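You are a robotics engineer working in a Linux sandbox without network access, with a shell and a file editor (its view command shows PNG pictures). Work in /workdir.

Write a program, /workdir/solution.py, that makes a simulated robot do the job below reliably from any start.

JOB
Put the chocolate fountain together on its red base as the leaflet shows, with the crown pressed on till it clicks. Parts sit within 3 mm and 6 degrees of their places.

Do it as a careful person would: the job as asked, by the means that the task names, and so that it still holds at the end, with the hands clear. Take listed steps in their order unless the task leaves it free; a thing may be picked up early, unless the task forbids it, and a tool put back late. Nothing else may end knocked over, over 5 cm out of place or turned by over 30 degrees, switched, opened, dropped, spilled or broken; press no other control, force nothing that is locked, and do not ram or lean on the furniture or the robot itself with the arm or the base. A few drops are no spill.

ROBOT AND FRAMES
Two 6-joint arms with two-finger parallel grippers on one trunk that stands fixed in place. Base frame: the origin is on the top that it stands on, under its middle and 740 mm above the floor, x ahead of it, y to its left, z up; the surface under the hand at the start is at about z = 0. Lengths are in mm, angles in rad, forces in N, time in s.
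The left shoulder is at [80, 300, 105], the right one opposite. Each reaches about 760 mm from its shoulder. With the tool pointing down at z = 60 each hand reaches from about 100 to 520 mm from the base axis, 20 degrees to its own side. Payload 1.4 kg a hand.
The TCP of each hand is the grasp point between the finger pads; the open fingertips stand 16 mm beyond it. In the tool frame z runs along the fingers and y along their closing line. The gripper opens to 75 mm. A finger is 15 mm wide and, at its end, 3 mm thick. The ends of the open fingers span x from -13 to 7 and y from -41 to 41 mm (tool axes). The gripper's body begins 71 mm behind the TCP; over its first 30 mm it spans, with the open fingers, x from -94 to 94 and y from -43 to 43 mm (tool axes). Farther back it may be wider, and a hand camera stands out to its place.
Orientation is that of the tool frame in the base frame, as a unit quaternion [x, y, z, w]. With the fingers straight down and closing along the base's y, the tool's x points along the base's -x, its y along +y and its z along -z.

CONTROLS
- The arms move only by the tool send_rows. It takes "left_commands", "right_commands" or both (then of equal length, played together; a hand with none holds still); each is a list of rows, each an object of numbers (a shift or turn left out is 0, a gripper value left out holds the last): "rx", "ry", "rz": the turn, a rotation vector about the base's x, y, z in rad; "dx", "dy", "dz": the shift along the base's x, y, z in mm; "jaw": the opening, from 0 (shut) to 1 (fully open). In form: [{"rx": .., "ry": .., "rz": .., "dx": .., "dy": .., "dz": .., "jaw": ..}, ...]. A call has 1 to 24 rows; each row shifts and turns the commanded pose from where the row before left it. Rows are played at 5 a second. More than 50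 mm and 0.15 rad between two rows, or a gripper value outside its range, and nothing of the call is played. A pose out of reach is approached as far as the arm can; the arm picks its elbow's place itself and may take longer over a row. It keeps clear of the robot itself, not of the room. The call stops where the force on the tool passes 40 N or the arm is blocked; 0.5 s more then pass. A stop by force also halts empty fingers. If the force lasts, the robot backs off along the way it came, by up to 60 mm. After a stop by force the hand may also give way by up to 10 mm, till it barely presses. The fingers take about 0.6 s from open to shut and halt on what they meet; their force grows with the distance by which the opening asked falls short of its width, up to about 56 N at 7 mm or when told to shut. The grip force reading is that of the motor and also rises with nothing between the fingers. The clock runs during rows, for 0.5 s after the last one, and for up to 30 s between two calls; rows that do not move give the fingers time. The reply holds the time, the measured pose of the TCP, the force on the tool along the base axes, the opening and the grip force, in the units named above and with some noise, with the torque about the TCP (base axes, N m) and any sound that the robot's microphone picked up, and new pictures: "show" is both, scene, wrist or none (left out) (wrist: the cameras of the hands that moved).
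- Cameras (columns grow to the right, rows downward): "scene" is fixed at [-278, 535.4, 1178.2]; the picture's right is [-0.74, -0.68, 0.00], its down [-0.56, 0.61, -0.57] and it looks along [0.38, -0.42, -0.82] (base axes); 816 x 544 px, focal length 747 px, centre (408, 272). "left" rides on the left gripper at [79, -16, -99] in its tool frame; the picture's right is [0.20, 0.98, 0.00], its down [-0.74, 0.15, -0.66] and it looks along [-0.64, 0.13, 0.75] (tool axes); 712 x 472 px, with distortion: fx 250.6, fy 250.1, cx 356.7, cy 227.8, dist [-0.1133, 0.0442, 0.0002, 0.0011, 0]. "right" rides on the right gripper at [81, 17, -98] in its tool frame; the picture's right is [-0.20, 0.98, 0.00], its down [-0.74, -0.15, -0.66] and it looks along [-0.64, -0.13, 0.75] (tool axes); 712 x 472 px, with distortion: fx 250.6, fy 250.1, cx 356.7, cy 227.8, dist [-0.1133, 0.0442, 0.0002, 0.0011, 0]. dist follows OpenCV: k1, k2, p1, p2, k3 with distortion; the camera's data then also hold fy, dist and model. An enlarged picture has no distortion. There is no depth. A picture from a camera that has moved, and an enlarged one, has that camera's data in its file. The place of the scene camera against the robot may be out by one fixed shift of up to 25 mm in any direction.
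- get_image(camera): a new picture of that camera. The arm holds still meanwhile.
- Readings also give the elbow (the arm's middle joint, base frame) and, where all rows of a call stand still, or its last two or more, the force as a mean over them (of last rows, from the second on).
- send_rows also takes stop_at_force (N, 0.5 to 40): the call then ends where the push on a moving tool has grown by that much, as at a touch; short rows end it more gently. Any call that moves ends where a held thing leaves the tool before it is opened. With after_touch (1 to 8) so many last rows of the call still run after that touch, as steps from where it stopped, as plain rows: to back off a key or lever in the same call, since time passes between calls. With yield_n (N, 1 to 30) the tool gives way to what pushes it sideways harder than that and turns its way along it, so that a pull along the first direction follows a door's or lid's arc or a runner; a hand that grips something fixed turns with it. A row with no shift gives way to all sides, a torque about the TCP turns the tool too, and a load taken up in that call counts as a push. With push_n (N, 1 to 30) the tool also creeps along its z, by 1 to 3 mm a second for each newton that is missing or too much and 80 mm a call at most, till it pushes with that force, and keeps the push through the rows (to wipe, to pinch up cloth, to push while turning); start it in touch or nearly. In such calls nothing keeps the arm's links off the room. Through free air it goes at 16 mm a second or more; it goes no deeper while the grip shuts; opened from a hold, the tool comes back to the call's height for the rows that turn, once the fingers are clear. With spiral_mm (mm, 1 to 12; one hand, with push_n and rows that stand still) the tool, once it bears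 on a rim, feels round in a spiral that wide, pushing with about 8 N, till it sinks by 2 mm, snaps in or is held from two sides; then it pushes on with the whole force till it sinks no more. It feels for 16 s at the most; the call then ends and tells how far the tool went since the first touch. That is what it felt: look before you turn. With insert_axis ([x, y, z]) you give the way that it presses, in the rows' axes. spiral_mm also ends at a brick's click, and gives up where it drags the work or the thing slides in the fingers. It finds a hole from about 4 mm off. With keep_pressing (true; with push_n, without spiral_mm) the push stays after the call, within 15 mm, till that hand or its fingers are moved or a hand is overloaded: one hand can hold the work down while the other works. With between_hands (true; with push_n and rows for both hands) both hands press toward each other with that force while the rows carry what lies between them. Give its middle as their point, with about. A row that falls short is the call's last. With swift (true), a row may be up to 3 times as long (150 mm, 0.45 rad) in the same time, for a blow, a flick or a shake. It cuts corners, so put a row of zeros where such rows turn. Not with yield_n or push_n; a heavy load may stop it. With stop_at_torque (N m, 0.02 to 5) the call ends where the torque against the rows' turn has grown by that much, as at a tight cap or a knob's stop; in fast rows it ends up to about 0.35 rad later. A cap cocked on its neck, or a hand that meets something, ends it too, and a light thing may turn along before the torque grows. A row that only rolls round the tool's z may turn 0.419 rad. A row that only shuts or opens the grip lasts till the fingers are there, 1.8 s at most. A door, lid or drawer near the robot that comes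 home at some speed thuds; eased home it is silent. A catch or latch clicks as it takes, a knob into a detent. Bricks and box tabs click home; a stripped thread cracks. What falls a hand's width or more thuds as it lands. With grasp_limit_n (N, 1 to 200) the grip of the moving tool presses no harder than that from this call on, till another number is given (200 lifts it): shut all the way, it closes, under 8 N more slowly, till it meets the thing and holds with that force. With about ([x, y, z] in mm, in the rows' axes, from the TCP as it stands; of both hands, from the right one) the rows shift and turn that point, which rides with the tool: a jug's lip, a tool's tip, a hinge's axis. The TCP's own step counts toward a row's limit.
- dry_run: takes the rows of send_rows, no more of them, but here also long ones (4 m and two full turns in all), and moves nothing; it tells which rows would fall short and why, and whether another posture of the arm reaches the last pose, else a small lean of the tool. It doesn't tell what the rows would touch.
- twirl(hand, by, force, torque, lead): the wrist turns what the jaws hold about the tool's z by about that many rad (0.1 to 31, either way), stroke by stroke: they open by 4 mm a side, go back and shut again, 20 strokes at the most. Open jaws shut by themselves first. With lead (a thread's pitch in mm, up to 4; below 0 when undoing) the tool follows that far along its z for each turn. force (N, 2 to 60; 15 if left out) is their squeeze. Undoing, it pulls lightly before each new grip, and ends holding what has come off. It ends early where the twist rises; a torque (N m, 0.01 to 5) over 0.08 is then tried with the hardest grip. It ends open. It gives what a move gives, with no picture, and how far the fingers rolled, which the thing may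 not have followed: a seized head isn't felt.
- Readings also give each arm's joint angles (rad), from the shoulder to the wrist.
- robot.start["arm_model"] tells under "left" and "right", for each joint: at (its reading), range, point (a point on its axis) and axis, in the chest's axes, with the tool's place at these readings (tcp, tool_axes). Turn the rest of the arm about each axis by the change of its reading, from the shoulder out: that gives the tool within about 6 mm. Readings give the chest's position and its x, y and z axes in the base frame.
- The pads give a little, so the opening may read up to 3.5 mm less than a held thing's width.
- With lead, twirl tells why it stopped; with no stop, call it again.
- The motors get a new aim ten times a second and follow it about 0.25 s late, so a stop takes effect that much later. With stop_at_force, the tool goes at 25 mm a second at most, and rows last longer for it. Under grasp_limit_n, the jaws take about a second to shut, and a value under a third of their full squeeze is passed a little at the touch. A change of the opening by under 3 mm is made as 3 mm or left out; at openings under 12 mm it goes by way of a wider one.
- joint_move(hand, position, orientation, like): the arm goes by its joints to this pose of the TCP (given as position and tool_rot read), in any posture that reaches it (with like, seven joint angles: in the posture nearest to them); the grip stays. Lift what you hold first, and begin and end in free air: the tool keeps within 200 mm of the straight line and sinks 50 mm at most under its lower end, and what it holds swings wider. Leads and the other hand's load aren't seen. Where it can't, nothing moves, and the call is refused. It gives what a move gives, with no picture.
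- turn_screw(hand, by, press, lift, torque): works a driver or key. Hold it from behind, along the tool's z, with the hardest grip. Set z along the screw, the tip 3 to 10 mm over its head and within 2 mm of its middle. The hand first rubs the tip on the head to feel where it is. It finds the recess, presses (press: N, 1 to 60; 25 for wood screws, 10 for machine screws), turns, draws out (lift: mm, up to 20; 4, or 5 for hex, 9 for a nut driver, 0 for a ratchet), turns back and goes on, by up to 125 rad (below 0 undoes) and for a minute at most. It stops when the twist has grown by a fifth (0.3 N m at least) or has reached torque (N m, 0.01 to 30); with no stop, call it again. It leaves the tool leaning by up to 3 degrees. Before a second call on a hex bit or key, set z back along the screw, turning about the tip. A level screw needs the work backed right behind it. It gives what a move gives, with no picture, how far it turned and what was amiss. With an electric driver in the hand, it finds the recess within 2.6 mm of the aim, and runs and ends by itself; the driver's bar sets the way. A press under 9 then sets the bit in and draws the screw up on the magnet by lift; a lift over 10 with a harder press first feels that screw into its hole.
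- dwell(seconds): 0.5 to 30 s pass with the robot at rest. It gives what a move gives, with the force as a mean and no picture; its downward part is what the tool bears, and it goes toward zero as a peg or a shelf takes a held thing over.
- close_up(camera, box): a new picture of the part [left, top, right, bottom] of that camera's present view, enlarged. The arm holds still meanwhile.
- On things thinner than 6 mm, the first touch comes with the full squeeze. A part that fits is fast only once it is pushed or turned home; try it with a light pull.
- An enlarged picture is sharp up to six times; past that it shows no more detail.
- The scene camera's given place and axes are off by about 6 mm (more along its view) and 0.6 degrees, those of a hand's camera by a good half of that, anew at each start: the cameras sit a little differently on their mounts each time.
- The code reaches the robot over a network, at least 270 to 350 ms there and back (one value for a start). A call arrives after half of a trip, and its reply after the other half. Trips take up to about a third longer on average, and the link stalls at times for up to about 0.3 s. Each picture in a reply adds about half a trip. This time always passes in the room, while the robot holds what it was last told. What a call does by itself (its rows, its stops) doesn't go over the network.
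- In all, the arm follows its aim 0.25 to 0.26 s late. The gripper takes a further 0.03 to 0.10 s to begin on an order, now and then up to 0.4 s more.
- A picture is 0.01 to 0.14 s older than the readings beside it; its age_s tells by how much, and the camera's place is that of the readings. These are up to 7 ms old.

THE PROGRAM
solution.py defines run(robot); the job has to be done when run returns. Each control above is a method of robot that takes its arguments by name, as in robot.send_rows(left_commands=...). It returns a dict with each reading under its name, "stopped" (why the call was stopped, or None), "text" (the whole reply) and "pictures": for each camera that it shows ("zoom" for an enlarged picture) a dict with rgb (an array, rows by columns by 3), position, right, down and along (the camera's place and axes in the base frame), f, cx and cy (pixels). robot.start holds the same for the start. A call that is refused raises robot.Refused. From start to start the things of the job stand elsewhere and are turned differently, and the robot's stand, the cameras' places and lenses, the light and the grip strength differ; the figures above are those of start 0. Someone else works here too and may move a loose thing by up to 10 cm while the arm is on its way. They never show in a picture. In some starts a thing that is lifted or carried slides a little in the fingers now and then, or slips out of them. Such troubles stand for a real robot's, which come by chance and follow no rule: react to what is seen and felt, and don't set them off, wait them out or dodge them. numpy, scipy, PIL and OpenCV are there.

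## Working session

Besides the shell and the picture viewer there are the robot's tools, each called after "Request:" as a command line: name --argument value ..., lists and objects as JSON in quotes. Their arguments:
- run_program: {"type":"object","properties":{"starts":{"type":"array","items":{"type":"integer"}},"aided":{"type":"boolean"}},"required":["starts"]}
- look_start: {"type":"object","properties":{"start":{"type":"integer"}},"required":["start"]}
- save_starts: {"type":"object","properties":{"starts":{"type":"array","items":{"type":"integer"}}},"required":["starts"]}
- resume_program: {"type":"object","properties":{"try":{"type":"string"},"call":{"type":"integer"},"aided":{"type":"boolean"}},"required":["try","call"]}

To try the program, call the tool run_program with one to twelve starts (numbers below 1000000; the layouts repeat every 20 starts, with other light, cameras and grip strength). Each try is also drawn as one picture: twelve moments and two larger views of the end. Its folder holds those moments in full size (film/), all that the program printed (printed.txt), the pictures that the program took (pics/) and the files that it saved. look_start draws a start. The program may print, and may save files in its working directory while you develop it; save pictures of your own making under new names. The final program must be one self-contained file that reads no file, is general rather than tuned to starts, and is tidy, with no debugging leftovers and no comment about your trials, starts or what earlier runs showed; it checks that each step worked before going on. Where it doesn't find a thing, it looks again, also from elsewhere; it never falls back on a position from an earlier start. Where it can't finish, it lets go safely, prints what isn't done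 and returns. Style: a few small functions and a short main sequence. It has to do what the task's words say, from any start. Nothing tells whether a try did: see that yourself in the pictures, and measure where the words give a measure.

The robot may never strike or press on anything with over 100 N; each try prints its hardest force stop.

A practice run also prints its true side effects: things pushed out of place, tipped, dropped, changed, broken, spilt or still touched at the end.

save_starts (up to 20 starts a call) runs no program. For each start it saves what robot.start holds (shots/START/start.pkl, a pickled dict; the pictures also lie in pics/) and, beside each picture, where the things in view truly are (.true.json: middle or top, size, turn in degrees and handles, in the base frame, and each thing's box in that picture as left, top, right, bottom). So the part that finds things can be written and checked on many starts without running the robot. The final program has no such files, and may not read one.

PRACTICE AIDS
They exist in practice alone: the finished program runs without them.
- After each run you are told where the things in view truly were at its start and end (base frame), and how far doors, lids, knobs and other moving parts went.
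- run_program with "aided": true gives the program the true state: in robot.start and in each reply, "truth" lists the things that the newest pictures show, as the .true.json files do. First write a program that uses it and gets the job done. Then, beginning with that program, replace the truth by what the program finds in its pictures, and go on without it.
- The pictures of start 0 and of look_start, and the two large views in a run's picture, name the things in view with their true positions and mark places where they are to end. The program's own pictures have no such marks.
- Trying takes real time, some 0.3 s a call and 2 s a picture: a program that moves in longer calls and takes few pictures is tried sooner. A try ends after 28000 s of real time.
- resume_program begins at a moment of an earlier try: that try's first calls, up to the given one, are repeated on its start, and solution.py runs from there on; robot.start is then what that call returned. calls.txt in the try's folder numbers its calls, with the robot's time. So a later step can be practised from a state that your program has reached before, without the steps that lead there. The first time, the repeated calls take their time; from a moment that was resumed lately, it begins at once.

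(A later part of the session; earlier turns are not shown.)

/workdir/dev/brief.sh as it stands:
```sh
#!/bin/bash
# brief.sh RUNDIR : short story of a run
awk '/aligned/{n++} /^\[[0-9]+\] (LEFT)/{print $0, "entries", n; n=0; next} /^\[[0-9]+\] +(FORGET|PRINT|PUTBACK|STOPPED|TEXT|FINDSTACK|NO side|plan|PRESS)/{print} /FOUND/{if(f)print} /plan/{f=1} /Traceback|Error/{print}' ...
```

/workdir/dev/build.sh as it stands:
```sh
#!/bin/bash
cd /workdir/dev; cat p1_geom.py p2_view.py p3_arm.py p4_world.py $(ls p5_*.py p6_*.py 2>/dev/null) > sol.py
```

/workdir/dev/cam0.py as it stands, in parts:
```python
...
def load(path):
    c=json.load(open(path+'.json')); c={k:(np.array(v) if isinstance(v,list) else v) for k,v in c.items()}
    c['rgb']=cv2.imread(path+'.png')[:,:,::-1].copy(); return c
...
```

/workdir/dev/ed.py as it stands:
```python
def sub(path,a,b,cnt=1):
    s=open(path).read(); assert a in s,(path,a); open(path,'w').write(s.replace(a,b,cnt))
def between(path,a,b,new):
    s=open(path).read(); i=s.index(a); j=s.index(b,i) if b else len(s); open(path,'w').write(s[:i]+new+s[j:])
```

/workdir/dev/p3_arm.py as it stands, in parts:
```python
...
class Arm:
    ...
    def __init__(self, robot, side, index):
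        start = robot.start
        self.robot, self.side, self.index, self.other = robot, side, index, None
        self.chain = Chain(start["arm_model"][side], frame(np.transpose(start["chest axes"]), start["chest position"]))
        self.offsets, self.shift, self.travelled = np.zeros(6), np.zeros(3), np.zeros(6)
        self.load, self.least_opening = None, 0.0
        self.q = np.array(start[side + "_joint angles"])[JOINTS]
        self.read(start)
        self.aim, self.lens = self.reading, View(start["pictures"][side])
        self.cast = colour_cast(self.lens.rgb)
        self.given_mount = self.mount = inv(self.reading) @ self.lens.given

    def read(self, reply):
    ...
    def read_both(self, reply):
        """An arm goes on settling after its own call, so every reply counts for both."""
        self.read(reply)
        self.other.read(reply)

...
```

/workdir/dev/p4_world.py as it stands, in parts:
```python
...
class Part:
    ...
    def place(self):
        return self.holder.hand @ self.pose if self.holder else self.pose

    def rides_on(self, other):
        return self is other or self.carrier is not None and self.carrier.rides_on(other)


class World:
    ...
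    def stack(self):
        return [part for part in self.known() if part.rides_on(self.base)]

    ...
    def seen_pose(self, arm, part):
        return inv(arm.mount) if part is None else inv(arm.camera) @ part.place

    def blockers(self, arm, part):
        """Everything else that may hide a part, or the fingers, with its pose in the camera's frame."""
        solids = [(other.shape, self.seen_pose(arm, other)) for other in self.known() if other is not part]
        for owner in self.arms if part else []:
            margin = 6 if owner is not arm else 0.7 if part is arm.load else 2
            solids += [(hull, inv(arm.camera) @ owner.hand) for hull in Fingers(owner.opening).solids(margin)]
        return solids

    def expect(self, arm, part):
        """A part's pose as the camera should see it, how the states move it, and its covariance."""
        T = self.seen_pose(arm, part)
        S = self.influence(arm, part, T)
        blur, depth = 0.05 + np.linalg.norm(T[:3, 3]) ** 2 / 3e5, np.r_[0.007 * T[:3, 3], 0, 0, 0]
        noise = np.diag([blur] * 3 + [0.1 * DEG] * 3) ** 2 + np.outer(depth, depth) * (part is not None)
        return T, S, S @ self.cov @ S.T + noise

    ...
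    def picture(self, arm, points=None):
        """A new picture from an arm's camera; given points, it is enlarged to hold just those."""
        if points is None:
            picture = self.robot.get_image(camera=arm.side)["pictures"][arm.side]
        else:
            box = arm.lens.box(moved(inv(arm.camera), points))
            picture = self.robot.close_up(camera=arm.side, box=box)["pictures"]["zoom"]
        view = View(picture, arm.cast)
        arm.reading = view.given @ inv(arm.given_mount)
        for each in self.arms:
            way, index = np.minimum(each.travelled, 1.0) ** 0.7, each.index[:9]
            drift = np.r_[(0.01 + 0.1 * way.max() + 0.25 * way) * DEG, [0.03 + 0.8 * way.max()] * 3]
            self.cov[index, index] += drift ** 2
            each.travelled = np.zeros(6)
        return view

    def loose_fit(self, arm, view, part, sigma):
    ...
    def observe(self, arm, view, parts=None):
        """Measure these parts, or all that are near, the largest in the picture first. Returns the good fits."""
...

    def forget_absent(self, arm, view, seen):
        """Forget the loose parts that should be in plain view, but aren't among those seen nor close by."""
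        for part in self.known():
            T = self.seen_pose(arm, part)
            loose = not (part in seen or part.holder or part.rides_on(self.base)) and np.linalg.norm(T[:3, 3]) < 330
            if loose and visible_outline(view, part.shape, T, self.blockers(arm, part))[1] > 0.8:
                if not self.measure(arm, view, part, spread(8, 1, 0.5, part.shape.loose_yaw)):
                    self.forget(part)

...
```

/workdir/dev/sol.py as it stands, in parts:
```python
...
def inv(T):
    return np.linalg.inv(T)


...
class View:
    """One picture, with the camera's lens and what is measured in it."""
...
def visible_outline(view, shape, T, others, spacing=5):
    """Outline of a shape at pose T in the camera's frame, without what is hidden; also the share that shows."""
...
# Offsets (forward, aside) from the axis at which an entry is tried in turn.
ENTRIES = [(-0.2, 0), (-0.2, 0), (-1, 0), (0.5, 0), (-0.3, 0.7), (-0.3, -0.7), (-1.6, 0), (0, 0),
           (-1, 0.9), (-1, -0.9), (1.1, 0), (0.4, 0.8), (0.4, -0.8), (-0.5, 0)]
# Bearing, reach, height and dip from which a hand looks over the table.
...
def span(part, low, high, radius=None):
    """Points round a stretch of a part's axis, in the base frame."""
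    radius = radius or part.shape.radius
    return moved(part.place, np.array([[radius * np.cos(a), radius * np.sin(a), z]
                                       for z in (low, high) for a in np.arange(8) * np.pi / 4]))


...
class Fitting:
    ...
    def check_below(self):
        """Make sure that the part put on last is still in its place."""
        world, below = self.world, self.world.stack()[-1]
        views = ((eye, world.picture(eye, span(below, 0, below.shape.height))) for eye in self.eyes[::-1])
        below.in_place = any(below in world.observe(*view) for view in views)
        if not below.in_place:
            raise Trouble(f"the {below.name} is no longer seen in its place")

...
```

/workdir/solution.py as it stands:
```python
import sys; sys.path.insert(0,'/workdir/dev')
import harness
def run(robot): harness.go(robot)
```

```bash
cd /workdir/dev; python3 - <<'E'
from ed import sub
sub('p3_arm.py','''        self.given_mount = self.mount = inv(self.reading) @ self.lens.given
''','''        self.mount = inv(self.reading) @ self.lens.given
''')
sub('p4_world.py','''        """A new picture from an arm's camera; given points, it is enlarged to hold just those."""
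''','''        """A new picture from an arm's camera, with the arms at rest; given points, it is enlarged to hold those."""
        if any(each.travelled.any() for each in self.arms):
            arm.read_both(self.robot.dwell(seconds=0.5))
''')
sub('p4_world.py','''        view = View(picture, arm.cast)
        arm.reading = view.given @ inv(arm.given_mount)
''','')
sub('p4_world.py','''            each.travelled = np.zeros(6)
        return view
''','''            each.travelled = np.zeros(6)
        return View(picture, arm.cast)
''')
sub('p6_job.py','ENTRIES = [(-0.2, 0), (-0.2, 0), (-1, 0), (0.5, 0), (-0.3, 0.7), (-0.3, -0.7), (-1.6, 0), (0, 0),\n           (-1, 0.9), (-1, -0.9), (1.1, 0), (0.4, 0.8), (0.4, -0.8), (-0.5, 0)]',
 'ENTRIES = [(-0.4, 0), (-0.4, 0), (-1.2, 0), (0.5, 0), (-0.4, 0.8), (-0.4, -0.8), (-1.9, 0), (0, 0),\n           (-1.2, 1.1), (-1.2, -1.1), (1.1, 0), (0.4, 1.1), (0.4, -1.1), (-0.6, 0)]')
E
bash build.sh; grep -n "given" sol.py t_sim.py harness.py; grep -n "def picture" -A18 sol.py; grep -n '.\{121,\}' sol.py; grep -n "dwell" t_sim.py | head -3; sed -n '/def truth_of/,/^def rel/p' harness.py | head -3
```

```text
sol.py:98:    """Matrix that carries a twist given in axes R to the point that lies offset from its pivot."""
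sol.py:290:        self.given = frame(Rotation.from_matrix(axes).as_matrix(), picture["position"])
sol.py:302:        """Pixels of outline points given in the camera's frame, and the normals there."""
sol.py:311:        """A box in the picture's proportions round points given in the camera's frame."""
sol.py:571:        self.mount = inv(self.reading) @ self.lens.given
sol.py:799:        """A new picture from an arm's camera, with the arms at rest; given points, it is enlarged to hold those."""
798:    def picture(self, arm, points=None):
799-        """A new picture from an arm's camera, with the arms at rest; given points, it is enlarged to hold those."""
800-        if any(each.travelled.any() for each in self.arms):
801-            arm.read_both(self.robot.dwell(seconds=0.5))
802-        if points is None:
803-            picture = self.robot.get_image(camera=arm.side)["pictures"][arm.side]
804-        else:
805-            box = arm.lens.box(moved(inv(arm.camera), points))
806-            picture = self.robot.close_up(camera=arm.side, box=box)["pictures"]["zoom"]
807-        for each in self.arms:
808-            way, index = np.minimum(each.travelled, 1.0) ** 0.7, each.index[:9]
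809-            drift = np.r_[(0.01 + 0.1 * way.max() + 0.25 * way) * DEG, [0.03 + 0.8 * way.max()] * 3]
810-            self.cov[index, index] += drift ** 2
811-            each.travelled = np.zeros(6)
812-        return View(picture, arm.cast)
813-
814-    def loose_fit(self, arm, view, part, sigma):
815-        """The fit of a part that may have moved by about sigma, and the covariance that goes with that.
816-
def truth_of(part):
    t=None
    for c in CALLS[::-1][:1]: t=c[3].get('truth')
```

Request:
run_program --starts '[605,607,612,613,614,615,616,617,618,619,622,628]'

```text
start 605: the program ran to its end; ended at 1354 s after 855 calls; force stops 0; side effects: none; picture: runs/024_start605/film.png
truly, at the start (base frame, mm): red fountain base middle [290.0, 150.0, 54.0], turned -90.0 degrees; steel fountain basin middle [300.0, 365.0, 24.0], turned 180.0 degrees; white spiral auger middle [375.0, -90.0, 88.0], turned 180.0 degrees; cream fountain tower middle [375.0, -13.0, 100.0], turned -180.0 degrees; large steel tier middle [260.0, -203.0, 22.0], turned -180.0 degrees; red spacer sleeve middle [375.0, -165.0, 20.0], turned -180.0 degrees; middle steel tier middle [258.0, -50.0, 22.0], turned -180.0 degrees; red spacer sleeve middle [375.0, -238.0, 20.0], turned 180.0 degrees; small steel tier middle [355.0, 525.0, 22.0], turned -180.0 degrees; cream fountain crown middle [240.0, 525.0, 20.0], turned 180.0 degrees; brown basin tray middle [300.0, 425.0, 7.0], turned -180.0 degrees; fountain leaflet middle [558.0, 132.0, 133.0], turned -90.0 degrees; brown tower tray middle [300.0, -125.0, 12.0], turned -180.0 degrees
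truly, at the end (base frame, mm): red fountain base middle [290.0, 150.0, 54.0], turned -90.0 degrees; steel fountain basin middle [291.0, 150.0, 89.0], turned 132.0 degrees; cream fountain tower middle [291.0, 150.0, 169.0], turned 124.0 degrees; large steel tier middle [291.0, 150.0, 138.0], turned -171.0 degrees; middle steel tier middle [291.0, 150.0, 184.0], turned -161.0 degrees; small steel tier middle [291.0, 150.0, 230.0], turned 109.0 degrees; cream fountain crown middle [291.0, 150.0, 264.0], turned 96.0 degrees; brown basin tray middle [300.0, 425.0, 7.0], turned -180.0 degrees; brown tower tray middle [300.0, -125.0, 12.0], turned -180.0 degrees
[440] the large tier is no longer seen in its place
[855] The fountain is put together.
real 2055 cpu 104 pics 178

start 607: the program ran to its end; ended at 1210 s after 804 calls; force stops 0; side effects: none; picture: runs/024_start607/film.png
truly, at the start (base frame, mm): red fountain base middle [290.0, 150.0, 54.0], turned -90.0 degrees; steel fountain basin middle [307.0, 397.0, 24.0], turned 178.0 degrees; white spiral auger middle [375.0, -90.0, 88.0], turned 180.0 degrees; cream fountain tower middle [375.0, -13.0, 100.0], turned -180.0 degrees; large steel tier middle [260.0, -203.0, 22.0], turned -180.0 degrees; red spacer sleeve middle [375.0, -165.0, 20.0], turned -180.0 degrees; middle steel tier middle [258.0, -50.0, 22.0], turned -180.0 degrees; red spacer sleeve middle [375.0, -238.0, 20.0], turned 180.0 degrees; small steel tier middle [369.0, 554.0, 22.0], turned 178.0 degrees; cream fountain crown middle [254.0, 559.0, 20.0], turned 178.0 degrees; fountain leaflet middle [583.0, 219.0, 133.0], turned -88.0 degrees; brown basin tray middle [309.0, 457.0, 7.0], turned 178.0 degrees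; brown tower tray middle [300.0, -125.0, 12.0], turned -180.0 degrees; folded red t-shirt middle [496.0, -299.0, -195.0], turned -89.0 degrees; folded red t-shirt middle [492.0, -306.0, -215.0], turned -91.0 degrees; folded grey jeans middle [222.0, -302.0, -186.0], turned -89.0 degrees
truly, at the end (base frame, mm): red fountain base middle [290.0, 150.0, 54.0], turned -90.0 degrees; steel fountain basin middle [291.0, 150.0, 89.0], turned 126.0 degrees; cream fountain tower middle [291.0, 150.0, 169.0], turned 123.0 degrees; large steel tier middle [292.0, 151.0, 138.0], turned -101.0 degrees; middle steel tier middle [291.0, 150.0, 184.0], turned -171.0 degrees; small steel tier middle [292.0, 150.0, 230.0], turned 104.0 degrees; cream fountain crown middle [291.0, 150.0, 264.0], turned 90.0 degrees; brown basin tray middle [309.0, 457.0, 7.0], turned 178.0 degrees; brown tower tray middle [300.0, -125.0, 12.0], turned 180.0 degrees; fountain leaflet middle [583.0, 219.0, 133.0], turned -88.0 degrees
[67] the basin slipped out of the fingers
[804] The fountain is put together.
real 1856 cpu 100 pics 168

start 612: the program ran to its end; ended at 1152 s after 772 calls; force stops 0; side effects: none; picture: runs/024_start612/film.png
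truly, at the start (base frame, mm): red fountain base middle [290.0, -50.0, 54.0], turned -90.0 degrees; steel fountain basin middle [312.0, 190.0, 24.0], turned -178.0 degrees; white spiral auger middle [375.0, -290.0, 88.0], turned 180.0 degrees; cream fountain tower middle [375.0, -213.0, 100.0], turned -180.0 degrees; large steel tier middle [260.0, -403.0, 22.0], turned -180.0 degrees; red spacer sleeve middle [375.0, -365.0, 20.0], turned -180.0 degrees; middle steel tier middle [258.0, -250.0, 22.0], turned -180.0 degrees; red spacer sleeve middle [375.0, -438.0, 20.0], turned 180.0 degrees; small steel tier middle [362.0, 351.0, 22.0], turned -178.0 degrees; cream fountain crown middle [247.0, 348.0, 20.0], turned -178.0 degrees; brown basin tray middle [310.0, 250.0, 7.0], turned -178.0 degrees; brown tower tray middle [300.0, -325.0, 12.0], turned -180.0 degrees; fountain leaflet middle [566.0, -90.0, 133.0], turned -95.0 degrees
truly, at the end (base frame, mm): red fountain base middle [290.0, -50.0, 54.0], turned -90.0 degrees; steel fountain basin middle [289.0, -50.0, 89.0], turned 158.0 degrees; cream fountain tower middle [290.0, -51.0, 169.0], turned -179.0 degrees; large steel tier middle [290.0, -52.0, 138.0], turned -156.0 degrees; middle steel tier middle [290.0, -50.0, 184.0], turned -107.0 degrees; small steel tier middle [289.0, -51.0, 230.0], turned 79.0 degrees; cream fountain crown middle [290.0, -51.0, 264.0], turned 72.0 degrees; brown tower tray middle [300.0, -325.0, 12.0], turned 180.0 degrees; brown basin tray middle [310.0, 250.0, 7.0], turned -178.0 degrees
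[772] The fountain is put together.
real 1831 cpu 101 pics 161

start 613: the program ran to its end; ended at 1181 s after 775 calls; force stops 0; side effects: none; picture: runs/024_start613/film.png
truly, at the start (base frame, mm): red fountain base middle [290.0, 200.0, 54.0], turned -90.0 degrees; steel fountain basin middle [337.0, 452.0, 24.0], turned -171.0 degrees; white spiral auger middle [375.0, -40.0, 88.0], turned 180.0 degrees; cream fountain tower middle [375.0, 37.0, 100.0], turned -180.0 degrees; large steel tier middle [260.0, -153.0, 22.0], turned -180.0 degrees; red spacer sleeve middle [375.0, -115.0, 20.0], turned -180.0 degrees; middle steel tier middle [258.0, 0.0, 22.0], turned -180.0 degrees; red spacer sleeve middle [375.0, -188.0, 20.0], turned 180.0 degrees; small steel tier middle [366.0, 619.0, 22.0], turned -171.0 degrees; cream fountain crown middle [253.0, 601.0, 20.0], turned -171.0 degrees; fountain leaflet middle [586.0, 154.0, 133.0], turned -90.0 degrees; brown basin tray middle [328.0, 511.0, 7.0], turned -171.0 degrees; brown tower tray middle [300.0, -75.0, 12.0], turned -180.0 degrees
truly, at the end (base frame, mm): red fountain base middle [290.0, 200.0, 54.0], turned -90.0 degrees; steel fountain basin middle [289.0, 200.0, 89.0], turned 105.0 degrees; cream fountain tower middle [289.0, 201.0, 169.0], turned 136.0 degrees; large steel tier middle [289.0, 200.0, 138.0], turned 172.0 degrees; middle steel tier middle [289.0, 201.0, 184.0], turned -179.0 degrees; small steel tier middle [289.0, 201.0, 230.0], turned 94.0 degrees; cream fountain crown middle [289.0, 201.0, 264.0], turned 110.0 degrees; brown basin tray middle [328.0, 511.0, 7.0], turned -171.0 degrees
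[775] The fountain is put together.
real 1842 cpu 93 pics 161

start 614: the program ran to its end; ended at 1189 s after 778 calls; force stops 0; side effects: none; picture: runs/024_start614/film.png
truly, at the start (base frame, mm): red fountain base middle [290.0, -50.0, 54.0], turned -90.0 degrees; steel fountain basin middle [300.0, 165.0, 24.0], turned 180.0 degrees; white spiral auger middle [375.0, -290.0, 88.0], turned 180.0 degrees; cream fountain tower middle [375.0, -213.0, 100.0], turned -180.0 degrees; large steel tier middle [260.0, -403.0, 22.0], turned -180.0 degrees; red spacer sleeve middle [375.0, -365.0, 20.0], turned -180.0 degrees; middle steel tier middle [258.0, -250.0, 22.0], turned -180.0 degrees; red spacer sleeve middle [375.0, -438.0, 20.0], turned 180.0 degrees; small steel tier middle [355.0, 325.0, 22.0], turned -180.0 degrees; cream fountain crown middle [240.0, 325.0, 20.0], turned 180.0 degrees; brown tower tray middle [300.0, -325.0, 12.0], turned -180.0 degrees; brown basin tray middle [300.0, 225.0, 7.0], turned -180.0 degrees; fountain leaflet middle [562.0, -58.0, 133.0], turned -90.0 degrees
truly, at the end (base frame, mm): red fountain base middle [290.0, -50.0, 54.0], turned -90.0 degrees; steel fountain basin middle [289.0, -50.0, 89.0], turned 154.0 degrees; cream fountain tower middle [288.0, -49.0, 169.0], turned -178.0 degrees; large steel tier middle [289.0, -49.0, 138.0], turned -150.0 degrees; middle steel tier middle [289.0, -49.0, 184.0], turned -106.0 degrees; small steel tier middle [289.0, -49.0, 230.0], turned 89.0 degrees; cream fountain crown middle [288.0, -49.0, 264.0], turned 78.0 degrees; brown tower tray middle [301.0, -325.0, 12.0], turned 180.0 degrees; brown basin tray middle [300.0, 225.0, 7.0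], turned -180.0 degrees
[778] The fountain is put together.
real 1759 cpu 99 pics 160

start 615: the program ran to its end; ended at 1165 s after 783 calls; force stops 0; side effects: none; picture: runs/024_start615/film.png
truly, at the start (base frame, mm): red fountain base middle [290.0, 100.0, 54.0], turned -90.0 degrees; steel fountain basin middle [300.0, 315.0, 24.0], turned 180.0 degrees; white spiral auger middle [375.0, -140.0, 88.0], turned 180.0 degrees; cream fountain tower middle [375.0, -63.0, 100.0], turned -180.0 degrees; large steel tier middle [260.0, -253.0, 22.0], turned -180.0 degrees; red spacer sleeve middle [375.0, -215.0, 20.0], turned -180.0 degrees; middle steel tier middle [258.0, -100.0, 22.0], turned -180.0 degrees; red spacer sleeve middle [375.0, -288.0, 20.0], turned 180.0 degrees; small steel tier middle [355.0, 475.0, 22.0], turned -180.0 degrees; cream fountain crown middle [240.0, 475.0, 20.0], turned 180.0 degrees; brown basin tray middle [300.0, 375.0, 7.0], turned -180.0 degrees; fountain leaflet middle [572.0, 191.0, 133.0], turned -96.0 degrees; brown tower tray middle [300.0, -175.0, 12.0], turned -180.0 degrees
truly, at the end (base frame, mm): red fountain base middle [290.0, 100.0, 54.0], turned -90.0 degrees; steel fountain basin middle [290.0, 101.0, 89.0], turned 85.0 degrees; white spiral auger middle [290.0, 100.0, 173.0], turned -142.0 degrees; cream fountain tower middle [290.0, 101.0, 169.0], turned 129.0 degrees; large steel tier middle [290.0, 101.0, 138.0], turned 168.0 degrees; middle steel tier middle [291.0, 101.0, 184.0], turned -176.0 degrees; small steel tier middle [290.0, 102.0, 230.0], turned 95.0 degrees; cream fountain crown middle [290.0, 101.0, 264.0], turned 112.0 degrees; brown basin tray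 middle [300.0, 375.0, 7.0], turned -180.0 degrees; brown tower tray middle [300.0, -175.0, 12.0], turned 180.0 degrees; fountain leaflet middle [572.0, 191.0, 133.0], turned -96.0 degrees
[783] The fountain is put together.
real 1728 cpu 96 pics 161

start 616: the program ran to its end; ended at 1179 s after 761 calls; force stops 0; side effects: none; picture: runs/024_start616/film.png
truly, at the start (base frame, mm): red fountain base middle [290.0, -50.0, 54.0], turned -90.0 degrees; steel fountain basin middle [318.0, 195.0, 24.0], turned -178.0 degrees; white spiral auger middle [375.0, -290.0, 88.0], turned 180.0 degrees; cream fountain tower middle [375.0, -213.0, 100.0], turned -180.0 degrees; large steel tier middle [260.0, -403.0, 22.0], turned -180.0 degrees; red spacer sleeve middle [375.0, -365.0, 20.0], turned -180.0 degrees; middle steel tier middle [258.0, -250.0, 22.0], turned -180.0 degrees; red spacer sleeve middle [375.0, -438.0, 20.0], turned 180.0 degrees; small steel tier middle [367.0, 357.0, 22.0], turned -178.0 degrees; cream fountain crown middle [252.0, 353.0, 20.0], turned -178.0 degrees; brown basin tray middle [316.0, 255.0, 7.0], turned -178.0 degrees; brown tower tray middle [300.0, -325.0, 12.0], turned -180.0 degrees; fountain leaflet middle [571.0, -70.0, 133.0], turned -93.0 degrees
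truly, at the end (base frame, mm): red fountain base middle [290.0, -50.0, 54.0], turned -90.0 degrees; steel fountain basin middle [290.0, -50.0, 89.0], turned 156.0 degrees; cream fountain tower middle [290.0, -49.0, 169.0], turned -177.0 degrees; large steel tier middle [290.0, -49.0, 138.0], turned -164.0 degrees; middle steel tier middle [290.0, -50.0, 184.0], turned -106.0 degrees; small steel tier middle [290.0, -50.0, 230.0], turned 83.0 degrees; cream fountain crown middle [290.0, -49.0, 264.0], turned 69.0 degrees; brown tower tray middle [301.0, -325.0, 12.0], turned 180.0 degrees; brown basin tray middle [316.0, 255.0, 7.0], turned -178.0 degrees
[761] The fountain is put together.
real 1785 cpu 98 pics 157

start 617: the program ran to its end; ended at 1185 s after 793 calls; force stops 0; side effects: none; picture: runs/024_start617/film.png
truly, at the start (base frame, mm): red fountain base middle [290.0, 150.0, 54.0], turned -90.0 degrees; steel fountain basin middle [301.0, 428.0, 24.0], turned -180.0 degrees; white spiral auger middle [375.0, -90.0, 88.0], turned 180.0 degrees; cream fountain tower middle [375.0, -13.0, 100.0], turned -180.0 degrees; large steel tier middle [260.0, -203.0, 22.0], turned -180.0 degrees; red spacer sleeve middle [375.0, -165.0, 20.0], turned -180.0 degrees; middle steel tier middle [258.0, -50.0, 22.0], turned -180.0 degrees; red spacer sleeve middle [375.0, -238.0, 20.0], turned 180.0 degrees; small steel tier middle [355.0, 589.0, 22.0], turned -180.0 degrees; cream fountain crown middle [240.0, 588.0, 20.0], turned -180.0 degrees; fountain leaflet middle [579.0, 197.0, 133.0], turned -83.0 degrees; brown tower tray middle [300.0, -125.0, 12.0], turned -180.0 degrees; brown basin tray middle [301.0, 488.0, 7.0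], turned -180.0 degrees
truly, at the end (base frame, mm): red fountain base middle [290.0, 150.0, 54.0], turned -90.0 degrees; steel fountain basin middle [291.0, 150.0, 89.0], turned 140.0 degrees; white spiral auger middle [290.0, 150.0, 173.0], turned -153.0 degrees; cream fountain tower middle [291.0, 150.0, 169.0], turned 173.0 degrees; large steel tier middle [291.0, 150.0, 138.0], turned -145.0 degrees; middle steel tier middle [292.0, 150.0, 184.0], turned -172.0 degrees; small steel tier middle [291.0, 149.0, 230.0], turned 104.0 degrees; cream fountain crown middle [291.0, 150.0, 264.0], turned 91.0 degrees; brown basin tray middle [301.0, 488.0, 7.0], turned -180.0 degrees; brown tower tray middle [300.0, -125.0, 12.0], turned -180.0 degrees
[793] The fountain is put together.
real 1827 cpu 99 pics 164

start 618: the program ran to its end; ended at 1157 s after 781 calls; force stops 0; side effects: none; picture: runs/024_start618/film.png
truly, at the start (base frame, mm): red fountain base middle [290.0, 150.0, 54.0], turned -90.0 degrees; steel fountain basin middle [307.0, 372.0, 24.0], turned 180.0 degrees; white spiral auger middle [375.0, -90.0, 88.0], turned 180.0 degrees; cream fountain tower middle [375.0, -13.0, 100.0], turned -180.0 degrees; large steel tier middle [260.0, -203.0, 22.0], turned -180.0 degrees; red spacer sleeve middle [375.0, -165.0, 20.0], turned -180.0 degrees; middle steel tier middle [258.0, -50.0, 22.0], turned -180.0 degrees; red spacer sleeve middle [375.0, -238.0, 20.0], turned 180.0 degrees; small steel tier middle [362.0, 532.0, 22.0], turned 180.0 degrees; cream fountain crown middle [247.0, 532.0, 20.0], turned 180.0 degrees; brown basin tray middle [307.0, 432.0, 7.0], turned 180.0 degrees; fountain leaflet middle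 [591.0, 207.0, 133.0], turned -94.0 degrees; brown tower tray middle [300.0, -125.0, 12.0], turned -180.0 degrees
truly, at the end (base frame, mm): red fountain base middle [290.0, 150.0, 54.0], turned -90.0 degrees; steel fountain basin middle [289.0, 150.0, 89.0], turned 80.0 degrees; cream fountain tower middle [290.0, 149.0, 169.0], turned 126.0 degrees; large steel tier middle [290.0, 149.0, 138.0], turned -101.0 degrees; middle steel tier middle [290.0, 150.0, 184.0], turned -173.0 degrees; small steel tier middle [290.0, 149.0, 230.0], turned 97.0 degrees; cream fountain crown middle [290.0, 149.0, 264.0], turned 96.0 degrees; brown basin tray middle [307.0, 432.0, 7.0], turned 180.0 degrees; brown tower tray middle [300.0, -125.0, 12.0], turned -180.0 degrees
[781] The fountain is put together.
real 1723 cpu 101 pics 169

start 619: the program ran to its end; ended at 1156 s after 784 calls; force stops 0; side effects: none; picture: runs/024_start619/film.png
truly, at the start (base frame, mm): red fountain base middle [290.0, -50.0, 54.0], turned -90.0 degrees; steel fountain basin middle [319.0, 177.0, 24.0], turned -178.0 degrees; white spiral auger middle [375.0, -290.0, 88.0], turned 180.0 degrees; cream fountain tower middle [375.0, -213.0, 100.0], turned -180.0 degrees; large steel tier middle [260.0, -403.0, 22.0], turned -180.0 degrees; red spacer sleeve middle [375.0, -365.0, 20.0], turned -180.0 degrees; middle steel tier middle [258.0, -250.0, 22.0], turned -180.0 degrees; red spacer sleeve middle [375.0, -438.0, 20.0], turned 180.0 degrees; small steel tier middle [369.0, 339.0, 22.0], turned -178.0 degrees; cream fountain crown middle [254.0, 335.0, 20.0], turned -178.0 degrees; brown basin tray middle [317.0, 237.0, 7.0], turned -178.0 degrees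; brown tower tray middle [300.0, -325.0, 12.0], turned -180.0 degrees; fountain leaflet middle [593.0, -32.0, 133.0], turned -90.0 degrees
truly, at the end (base frame, mm): red fountain base middle [290.0, -50.0, 54.0], turned -90.0 degrees; steel fountain basin middle [290.0, -51.0, 89.0], turned 149.0 degrees; cream fountain tower middle [291.0, -51.0, 169.0], turned -178.0 degrees; large steel tier middle [291.0, -51.0, 138.0], turned -157.0 degrees; middle steel tier middle [292.0, -51.0, 184.0], turned -108.0 degrees; small steel tier middle [292.0, -51.0, 230.0], turned 88.0 degrees; cream fountain crown middle [291.0, -51.0, 264.0], turned 76.0 degrees; brown tower tray middle [300.0, -325.0, 12.0], turned 180.0 degrees; brown basin tray middle [317.0, 237.0, 7.0], turned -178.0 degrees
[784] The fountain is put together.
real 1818 cpu 101 pics 162

start 622: the program ran to its end; ended at 1159 s after 764 calls; force stops 0; side effects: none; picture: runs/024_start622/film.png
truly, at the start (base frame, mm): red fountain base middle [290.0, 200.0, 54.0], turned -90.0 degrees; steel fountain basin middle [332.0, 430.0, 24.0], turned -173.0 degrees; white spiral auger middle [375.0, -40.0, 88.0], turned 180.0 degrees; cream fountain tower middle [375.0, 37.0, 100.0], turned -180.0 degrees; large steel tier middle [260.0, -153.0, 22.0], turned -180.0 degrees; red spacer sleeve middle [375.0, -115.0, 20.0], turned -180.0 degrees; middle steel tier middle [258.0, 0.0, 22.0], turned -180.0 degrees; red spacer sleeve middle [375.0, -188.0, 20.0], turned 180.0 degrees; small steel tier middle [368.0, 596.0, 22.0], turned -173.0 degrees; cream fountain crown middle [253.0, 582.0, 20.0], turned -173.0 degrees; fountain leaflet middle [583.0, 175.0, 133.0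], turned -90.0 degrees; brown basin tray middle [325.0, 490.0, 7.0], turned -173.0 degrees; brown tower tray middle [300.0, -75.0, 12.0], turned -180.0 degrees
truly, at the end (base frame, mm): red fountain base middle [290.0, 200.0, 54.0], turned -90.0 degrees; steel fountain basin middle [291.0, 200.0, 89.0], turned 169.0 degrees; cream fountain tower middle [291.0, 200.0, 169.0], turned 140.0 degrees; large steel tier middle [292.0, 200.0, 138.0], turned 173.0 degrees; middle steel tier middle [291.0, 199.0, 184.0], turned -147.0 degrees; small steel tier middle [291.0, 199.0, 230.0], turned 127.0 degrees; cream fountain crown middle [291.0, 200.0, 264.0], turned 111.0 degrees; brown basin tray middle [325.0, 490.0, 7.0], turned -173.0 degrees
[764] The fountain is put together.
real 1848 cpu 90 pics 157

start 628: the program ran to its end; ended at 1130 s after 755 calls; force stops 0; side effects: none; picture: runs/024_start628/film.png
truly, at the start (base frame, mm): red fountain base middle [290.0, 100.0, 54.0], turned -90.0 degrees; steel fountain basin middle [318.0, 333.0, 24.0], turned -176.0 degrees; white spiral auger middle [375.0, -140.0, 88.0], turned 180.0 degrees; cream fountain tower middle [375.0, -63.0, 100.0], turned -180.0 degrees; large steel tier middle [260.0, -253.0, 22.0], turned -180.0 degrees; red spacer sleeve middle [375.0, -215.0, 20.0], turned -180.0 degrees; middle steel tier middle [258.0, -100.0, 22.0], turned -180.0 degrees; red spacer sleeve middle [375.0, -288.0, 20.0], turned 180.0 degrees; small steel tier middle [362.0, 496.0, 22.0], turned -176.0 degrees; cream fountain crown middle [248.0, 489.0, 20.0], turned -176.0 degrees; brown basin tray middle [314.0, 393.0, 7.0], turned -176.0 degrees; brown tower tray middle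 [300.0, -175.0, 12.0], turned -180.0 degrees; fountain leaflet middle [563.0, 124.0, 133.0], turned -91.0 degrees
truly, at the end (base frame, mm): red fountain base middle [290.0, 100.0, 54.0], turned -90.0 degrees; steel fountain basin middle [290.0, 100.0, 89.0], turned 127.0 degrees; cream fountain tower middle [290.0, 99.0, 169.0], turned -167.0 degrees; large steel tier middle [290.0, 98.0, 138.0], turned -174.0 degrees; middle steel tier middle [289.0, 99.0, 184.0], turned -166.0 degrees; small steel tier middle [290.0, 98.0, 230.0], turned 99.0 degrees; cream fountain crown middle [290.0, 99.0, 264.0], turned 97.0 degrees; brown basin tray middle [314.0, 393.0, 7.0], turned -176.0 degrees; brown tower tray middle [300.0, -175.0, 12.0], turned -180.0 degrees
[755] The fountain is put together.
real 1808 cpu 96 pics 162
```

```bash
cd /workdir/dev; for r in ../runs/024_*; do echo -n "${r: -3}: "; ./brief.sh $r 200 | grep -o "entries [0-9]*" | cut -d' ' -f2 | tr '\n' ' '; echo -n " binds $(grep -cE 'lowered \([0-9.]+, (10|12|3), .*False' $r/log.txt) looks $(grep -c '  look' $r/log.txt) stops $(grep -cE 'STOPPED|out of reach' $r/log.txt)"; echo; done; grep -E "^\[(4[12][0-9]|43[0-9]|44[0-5])\]" ../runs/024_start605/log.txt | grep -E "large tier|PRINT|PUTBACK|side view" | cut -c1-150 | head -20;  grep -E "^\[(6[0-9]|7[0-9])\]" ../runs/024_start607/log.txt | grep -vE "  fit" | cut -c1-150 | head
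```

```text
605: 1 1 2 1 1 1 1 1 1  binds 2 looks 34 stops 0
607:  1 1 2 1 1 1 1 1 1  binds 1 looks 32 stops 1
612: 1 1 2 1 1 1 1 1 1  binds 0 looks 32 stops 0
613: 1 1 2 1 1 1 1 1 1  binds 1 looks 32 stops 0
614: 1 1 2 1 1 1 1 1 1  binds 0 looks 31 stops 0
615: 1 1 2 1 1 1 1 1 1  binds 1 looks 32 stops 15
616: 1 1 2 1 1 1 1 1 1  binds 1 looks 30 stops 0
617: 1 1 2 1 1 1 1 1 1  binds 1 looks 31 stops 0
618: 1 1 2 1 1 1 1 1 1  binds 2 looks 35 stops 0
619: 1 1 2 1 1 1 1 1 1  binds 1 looks 32 stops 0
622: 1 1 2 1 1 1 1 1 1  binds 2 looks 30 stops 0
628: 1 1 2 1 1 1 1 1 1  binds 1 looks 31 stops 0
[413]   side view right [119.9  21.6 295.3] far 215 angle 90
[424] PUTBACK
[440] PRINT the large tier is no longer seen in its place
[62]  HOLD 33.2 [12.4 -0.1 17.1] [298.7 392.5  42.8] [0.2 0.1]
[66] STOPPED stopped in row 8 (left hand): the held thing left the tool; the commanded pose is now the measured one
[66] TEXT heard: thud
[66] TEXT stopped in row 8 (left hand): the held thing left the tool; the commanded pose is now the measured one
[67] PRINT the basin slipped out of the fingers
[68]   jaws left (62,) -> 62.0 0.0
[69] FORGET basin [283.5 389.6 221.6]
[69] LEFT basin lost
[71]   travelled left [245.1 300.  220. ] miss [ 1.9 -1.8  0.6]
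[74] FOUND basin [302.2 395.1   5.5]
```

```bash
cd /workdir/dev; python3 - <<'E'
from ed import sub
sub('p4_world.py','''    def forget_absent(self, arm, view, seen):
''','''    def share_in_view(self, arm, part):
        return visible_outline(arm.lens, part.shape, self.seen_pose(arm, part), self.blockers(arm, part))[1]

    def forget_absent(self, arm, view, seen):
''')
sub('p4_world.py','''            T = self.seen_pose(arm, part)
            loose = not (part in seen or part.holder or part.rides_on(self.base)) and np.linalg.norm(T[:3, 3]) < 330
            if loose and visible_outline(view, part.shape, T, self.blockers(arm, part))[1] > 0.8:
''','''            loose = not (part in seen or part.holder or part.rides_on(self.base))
            if loose and np.linalg.norm(self.seen_pose(arm, part)[:3, 3]) < 330 and self.share_in_view(arm, part) > 0.8:
''')
sub('p6_job.py','''        """Make sure that the part put on last is still in its place."""
        world, below = self.world, self.world.stack()[-1]
        views = ((eye, world.picture(eye, span(below, 0, below.shape.height))) for eye in self.eyes[::-1])
        below.in_place = any(below in world.observe(*view) for view in views)
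''','''        """Make sure that the part put on last is still in its place, if a camera has that place in view."""
        world, below = self.world, self.world.stack()[-1]
        eyes = [eye for eye in self.eyes[::-1] if world.share_in_view(eye, below) > 0.12]
        views = ((eye, world.picture(eye, span(below, 0, below.shape.height))) for eye in eyes)
        below.in_place = not eyes or any(below in world.observe(*view) for view in views)
''')
E
bash build.sh; grep -n "forget_absent" -B2 sol.py | head -20; grep -n '.\{121,\}' sol.py; python3 - <<'E'
import sys; sys.path.insert(0,'/workdir/dev')
import sol as S, pickle
W=pickle.load(open('/workdir/runs/024_start605/snap_5.pkl','rb'))[1][0]
print([(a.side,p.name,round(W.share_in_view(a,p),2)) for a in W.arms for p in W.stack()])
E
cp sol.py ../solution.py; grep -nE "open\(|pickle|import |print\(" ../solution.py; grep -n "#" ../solution.py | cut -c1-140
```

```text
851-        return visible_outline(arm.lens, part.shape, self.seen_pose(arm, part), self.blockers(arm, part))[1]
852-
853:    def forget_absent(self, arm, view, seen):
--
1181-    """Look round until every part's place is known, or no outlook is left."""
1182-    for arm, view in outlooks(world) if world.missing() else []:
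1183:        world.forget_absent(arm, view, world.observe(arm, view))
--
1199-    seen = world.observe(arm, view)
1200-    if points is None:
1201:        world.forget_absent(arm, view, [part, *seen])
[('left', 'base', np.float64(0.07)), ('left', 'basin', np.float64(0.66)), ('left', 'auger', np.float64(0.0)), ('left', 'tower', np.float64(0.63)), ('left', 'large tier', np.float64(0.84)), ('right', 'base', np.float64(0.04)), ('right', 'basin', np.float64(0.57)), ('right', 'auger', np.float64(0.0)), ('right', 'tower', np.float64(0.51)), ('right', 'large tier', np.float64(0.84))]
7:from collections import namedtuple
8:from contextlib import suppress
9:from itertools import product
11:import cv2
12:import numpy as np
13:from scipy.spatial import ConvexHull
14:from scipy.spatial.distance import cdist
15:from scipy.spatial.transform import Rotation
1527:        print(trouble)
1541:            print(trouble)
1564:        print(trouble)
1566:    print("Not in place: " + ", ".join(undone) if undone else "The fountain is put together.")
20:FAR_SIDE = 455.0  # the hands keep out of the table beyond this, to spare the leaflet
21:WORK_AREA = np.array([[120.0, -600.0], [500.0, 740.0]])  # where parts are sought: all that the hands can reach
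32:# ---------------------------------------------------------------- geometry
106:# ---------------------------------------------------------------- shapes
269:# ---------------------------------------------------------------- pictures
491:# ---------------------------------------------------------------- arms
494:STIFFNESS = np.array([2e5, 2e5, 2e5, 1e4, 1e4, 1e4])  # N mm per rad
495:UNSEEN_FLEX = 0.2  # the give that the readings don't show, as a share of the give that they do
678:# ---------------------------------------------------------------- what is where
927:# ---------------------------------------------------------------- planning
931:# The gripper's body, its camera, and the camera's line of sight to the fingertips.
1128:# ---------------------------------------------------------------- the job
1130:# grip: height of the fingertips above the part's foot. standoff: (back, up) from where the hand comes in.
1131:# hover, seat: heights of the foot on the carrier before lowering and at home.
1132:# gates: where each narrow fit begins, as the foot's height on the carrier and the entering edge's on the part.
1135:# Offsets (forward, aside) from the axis at which an entry is tried in turn.
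1138:# Bearing, reach, height and dip from which a hand looks over the table.
```

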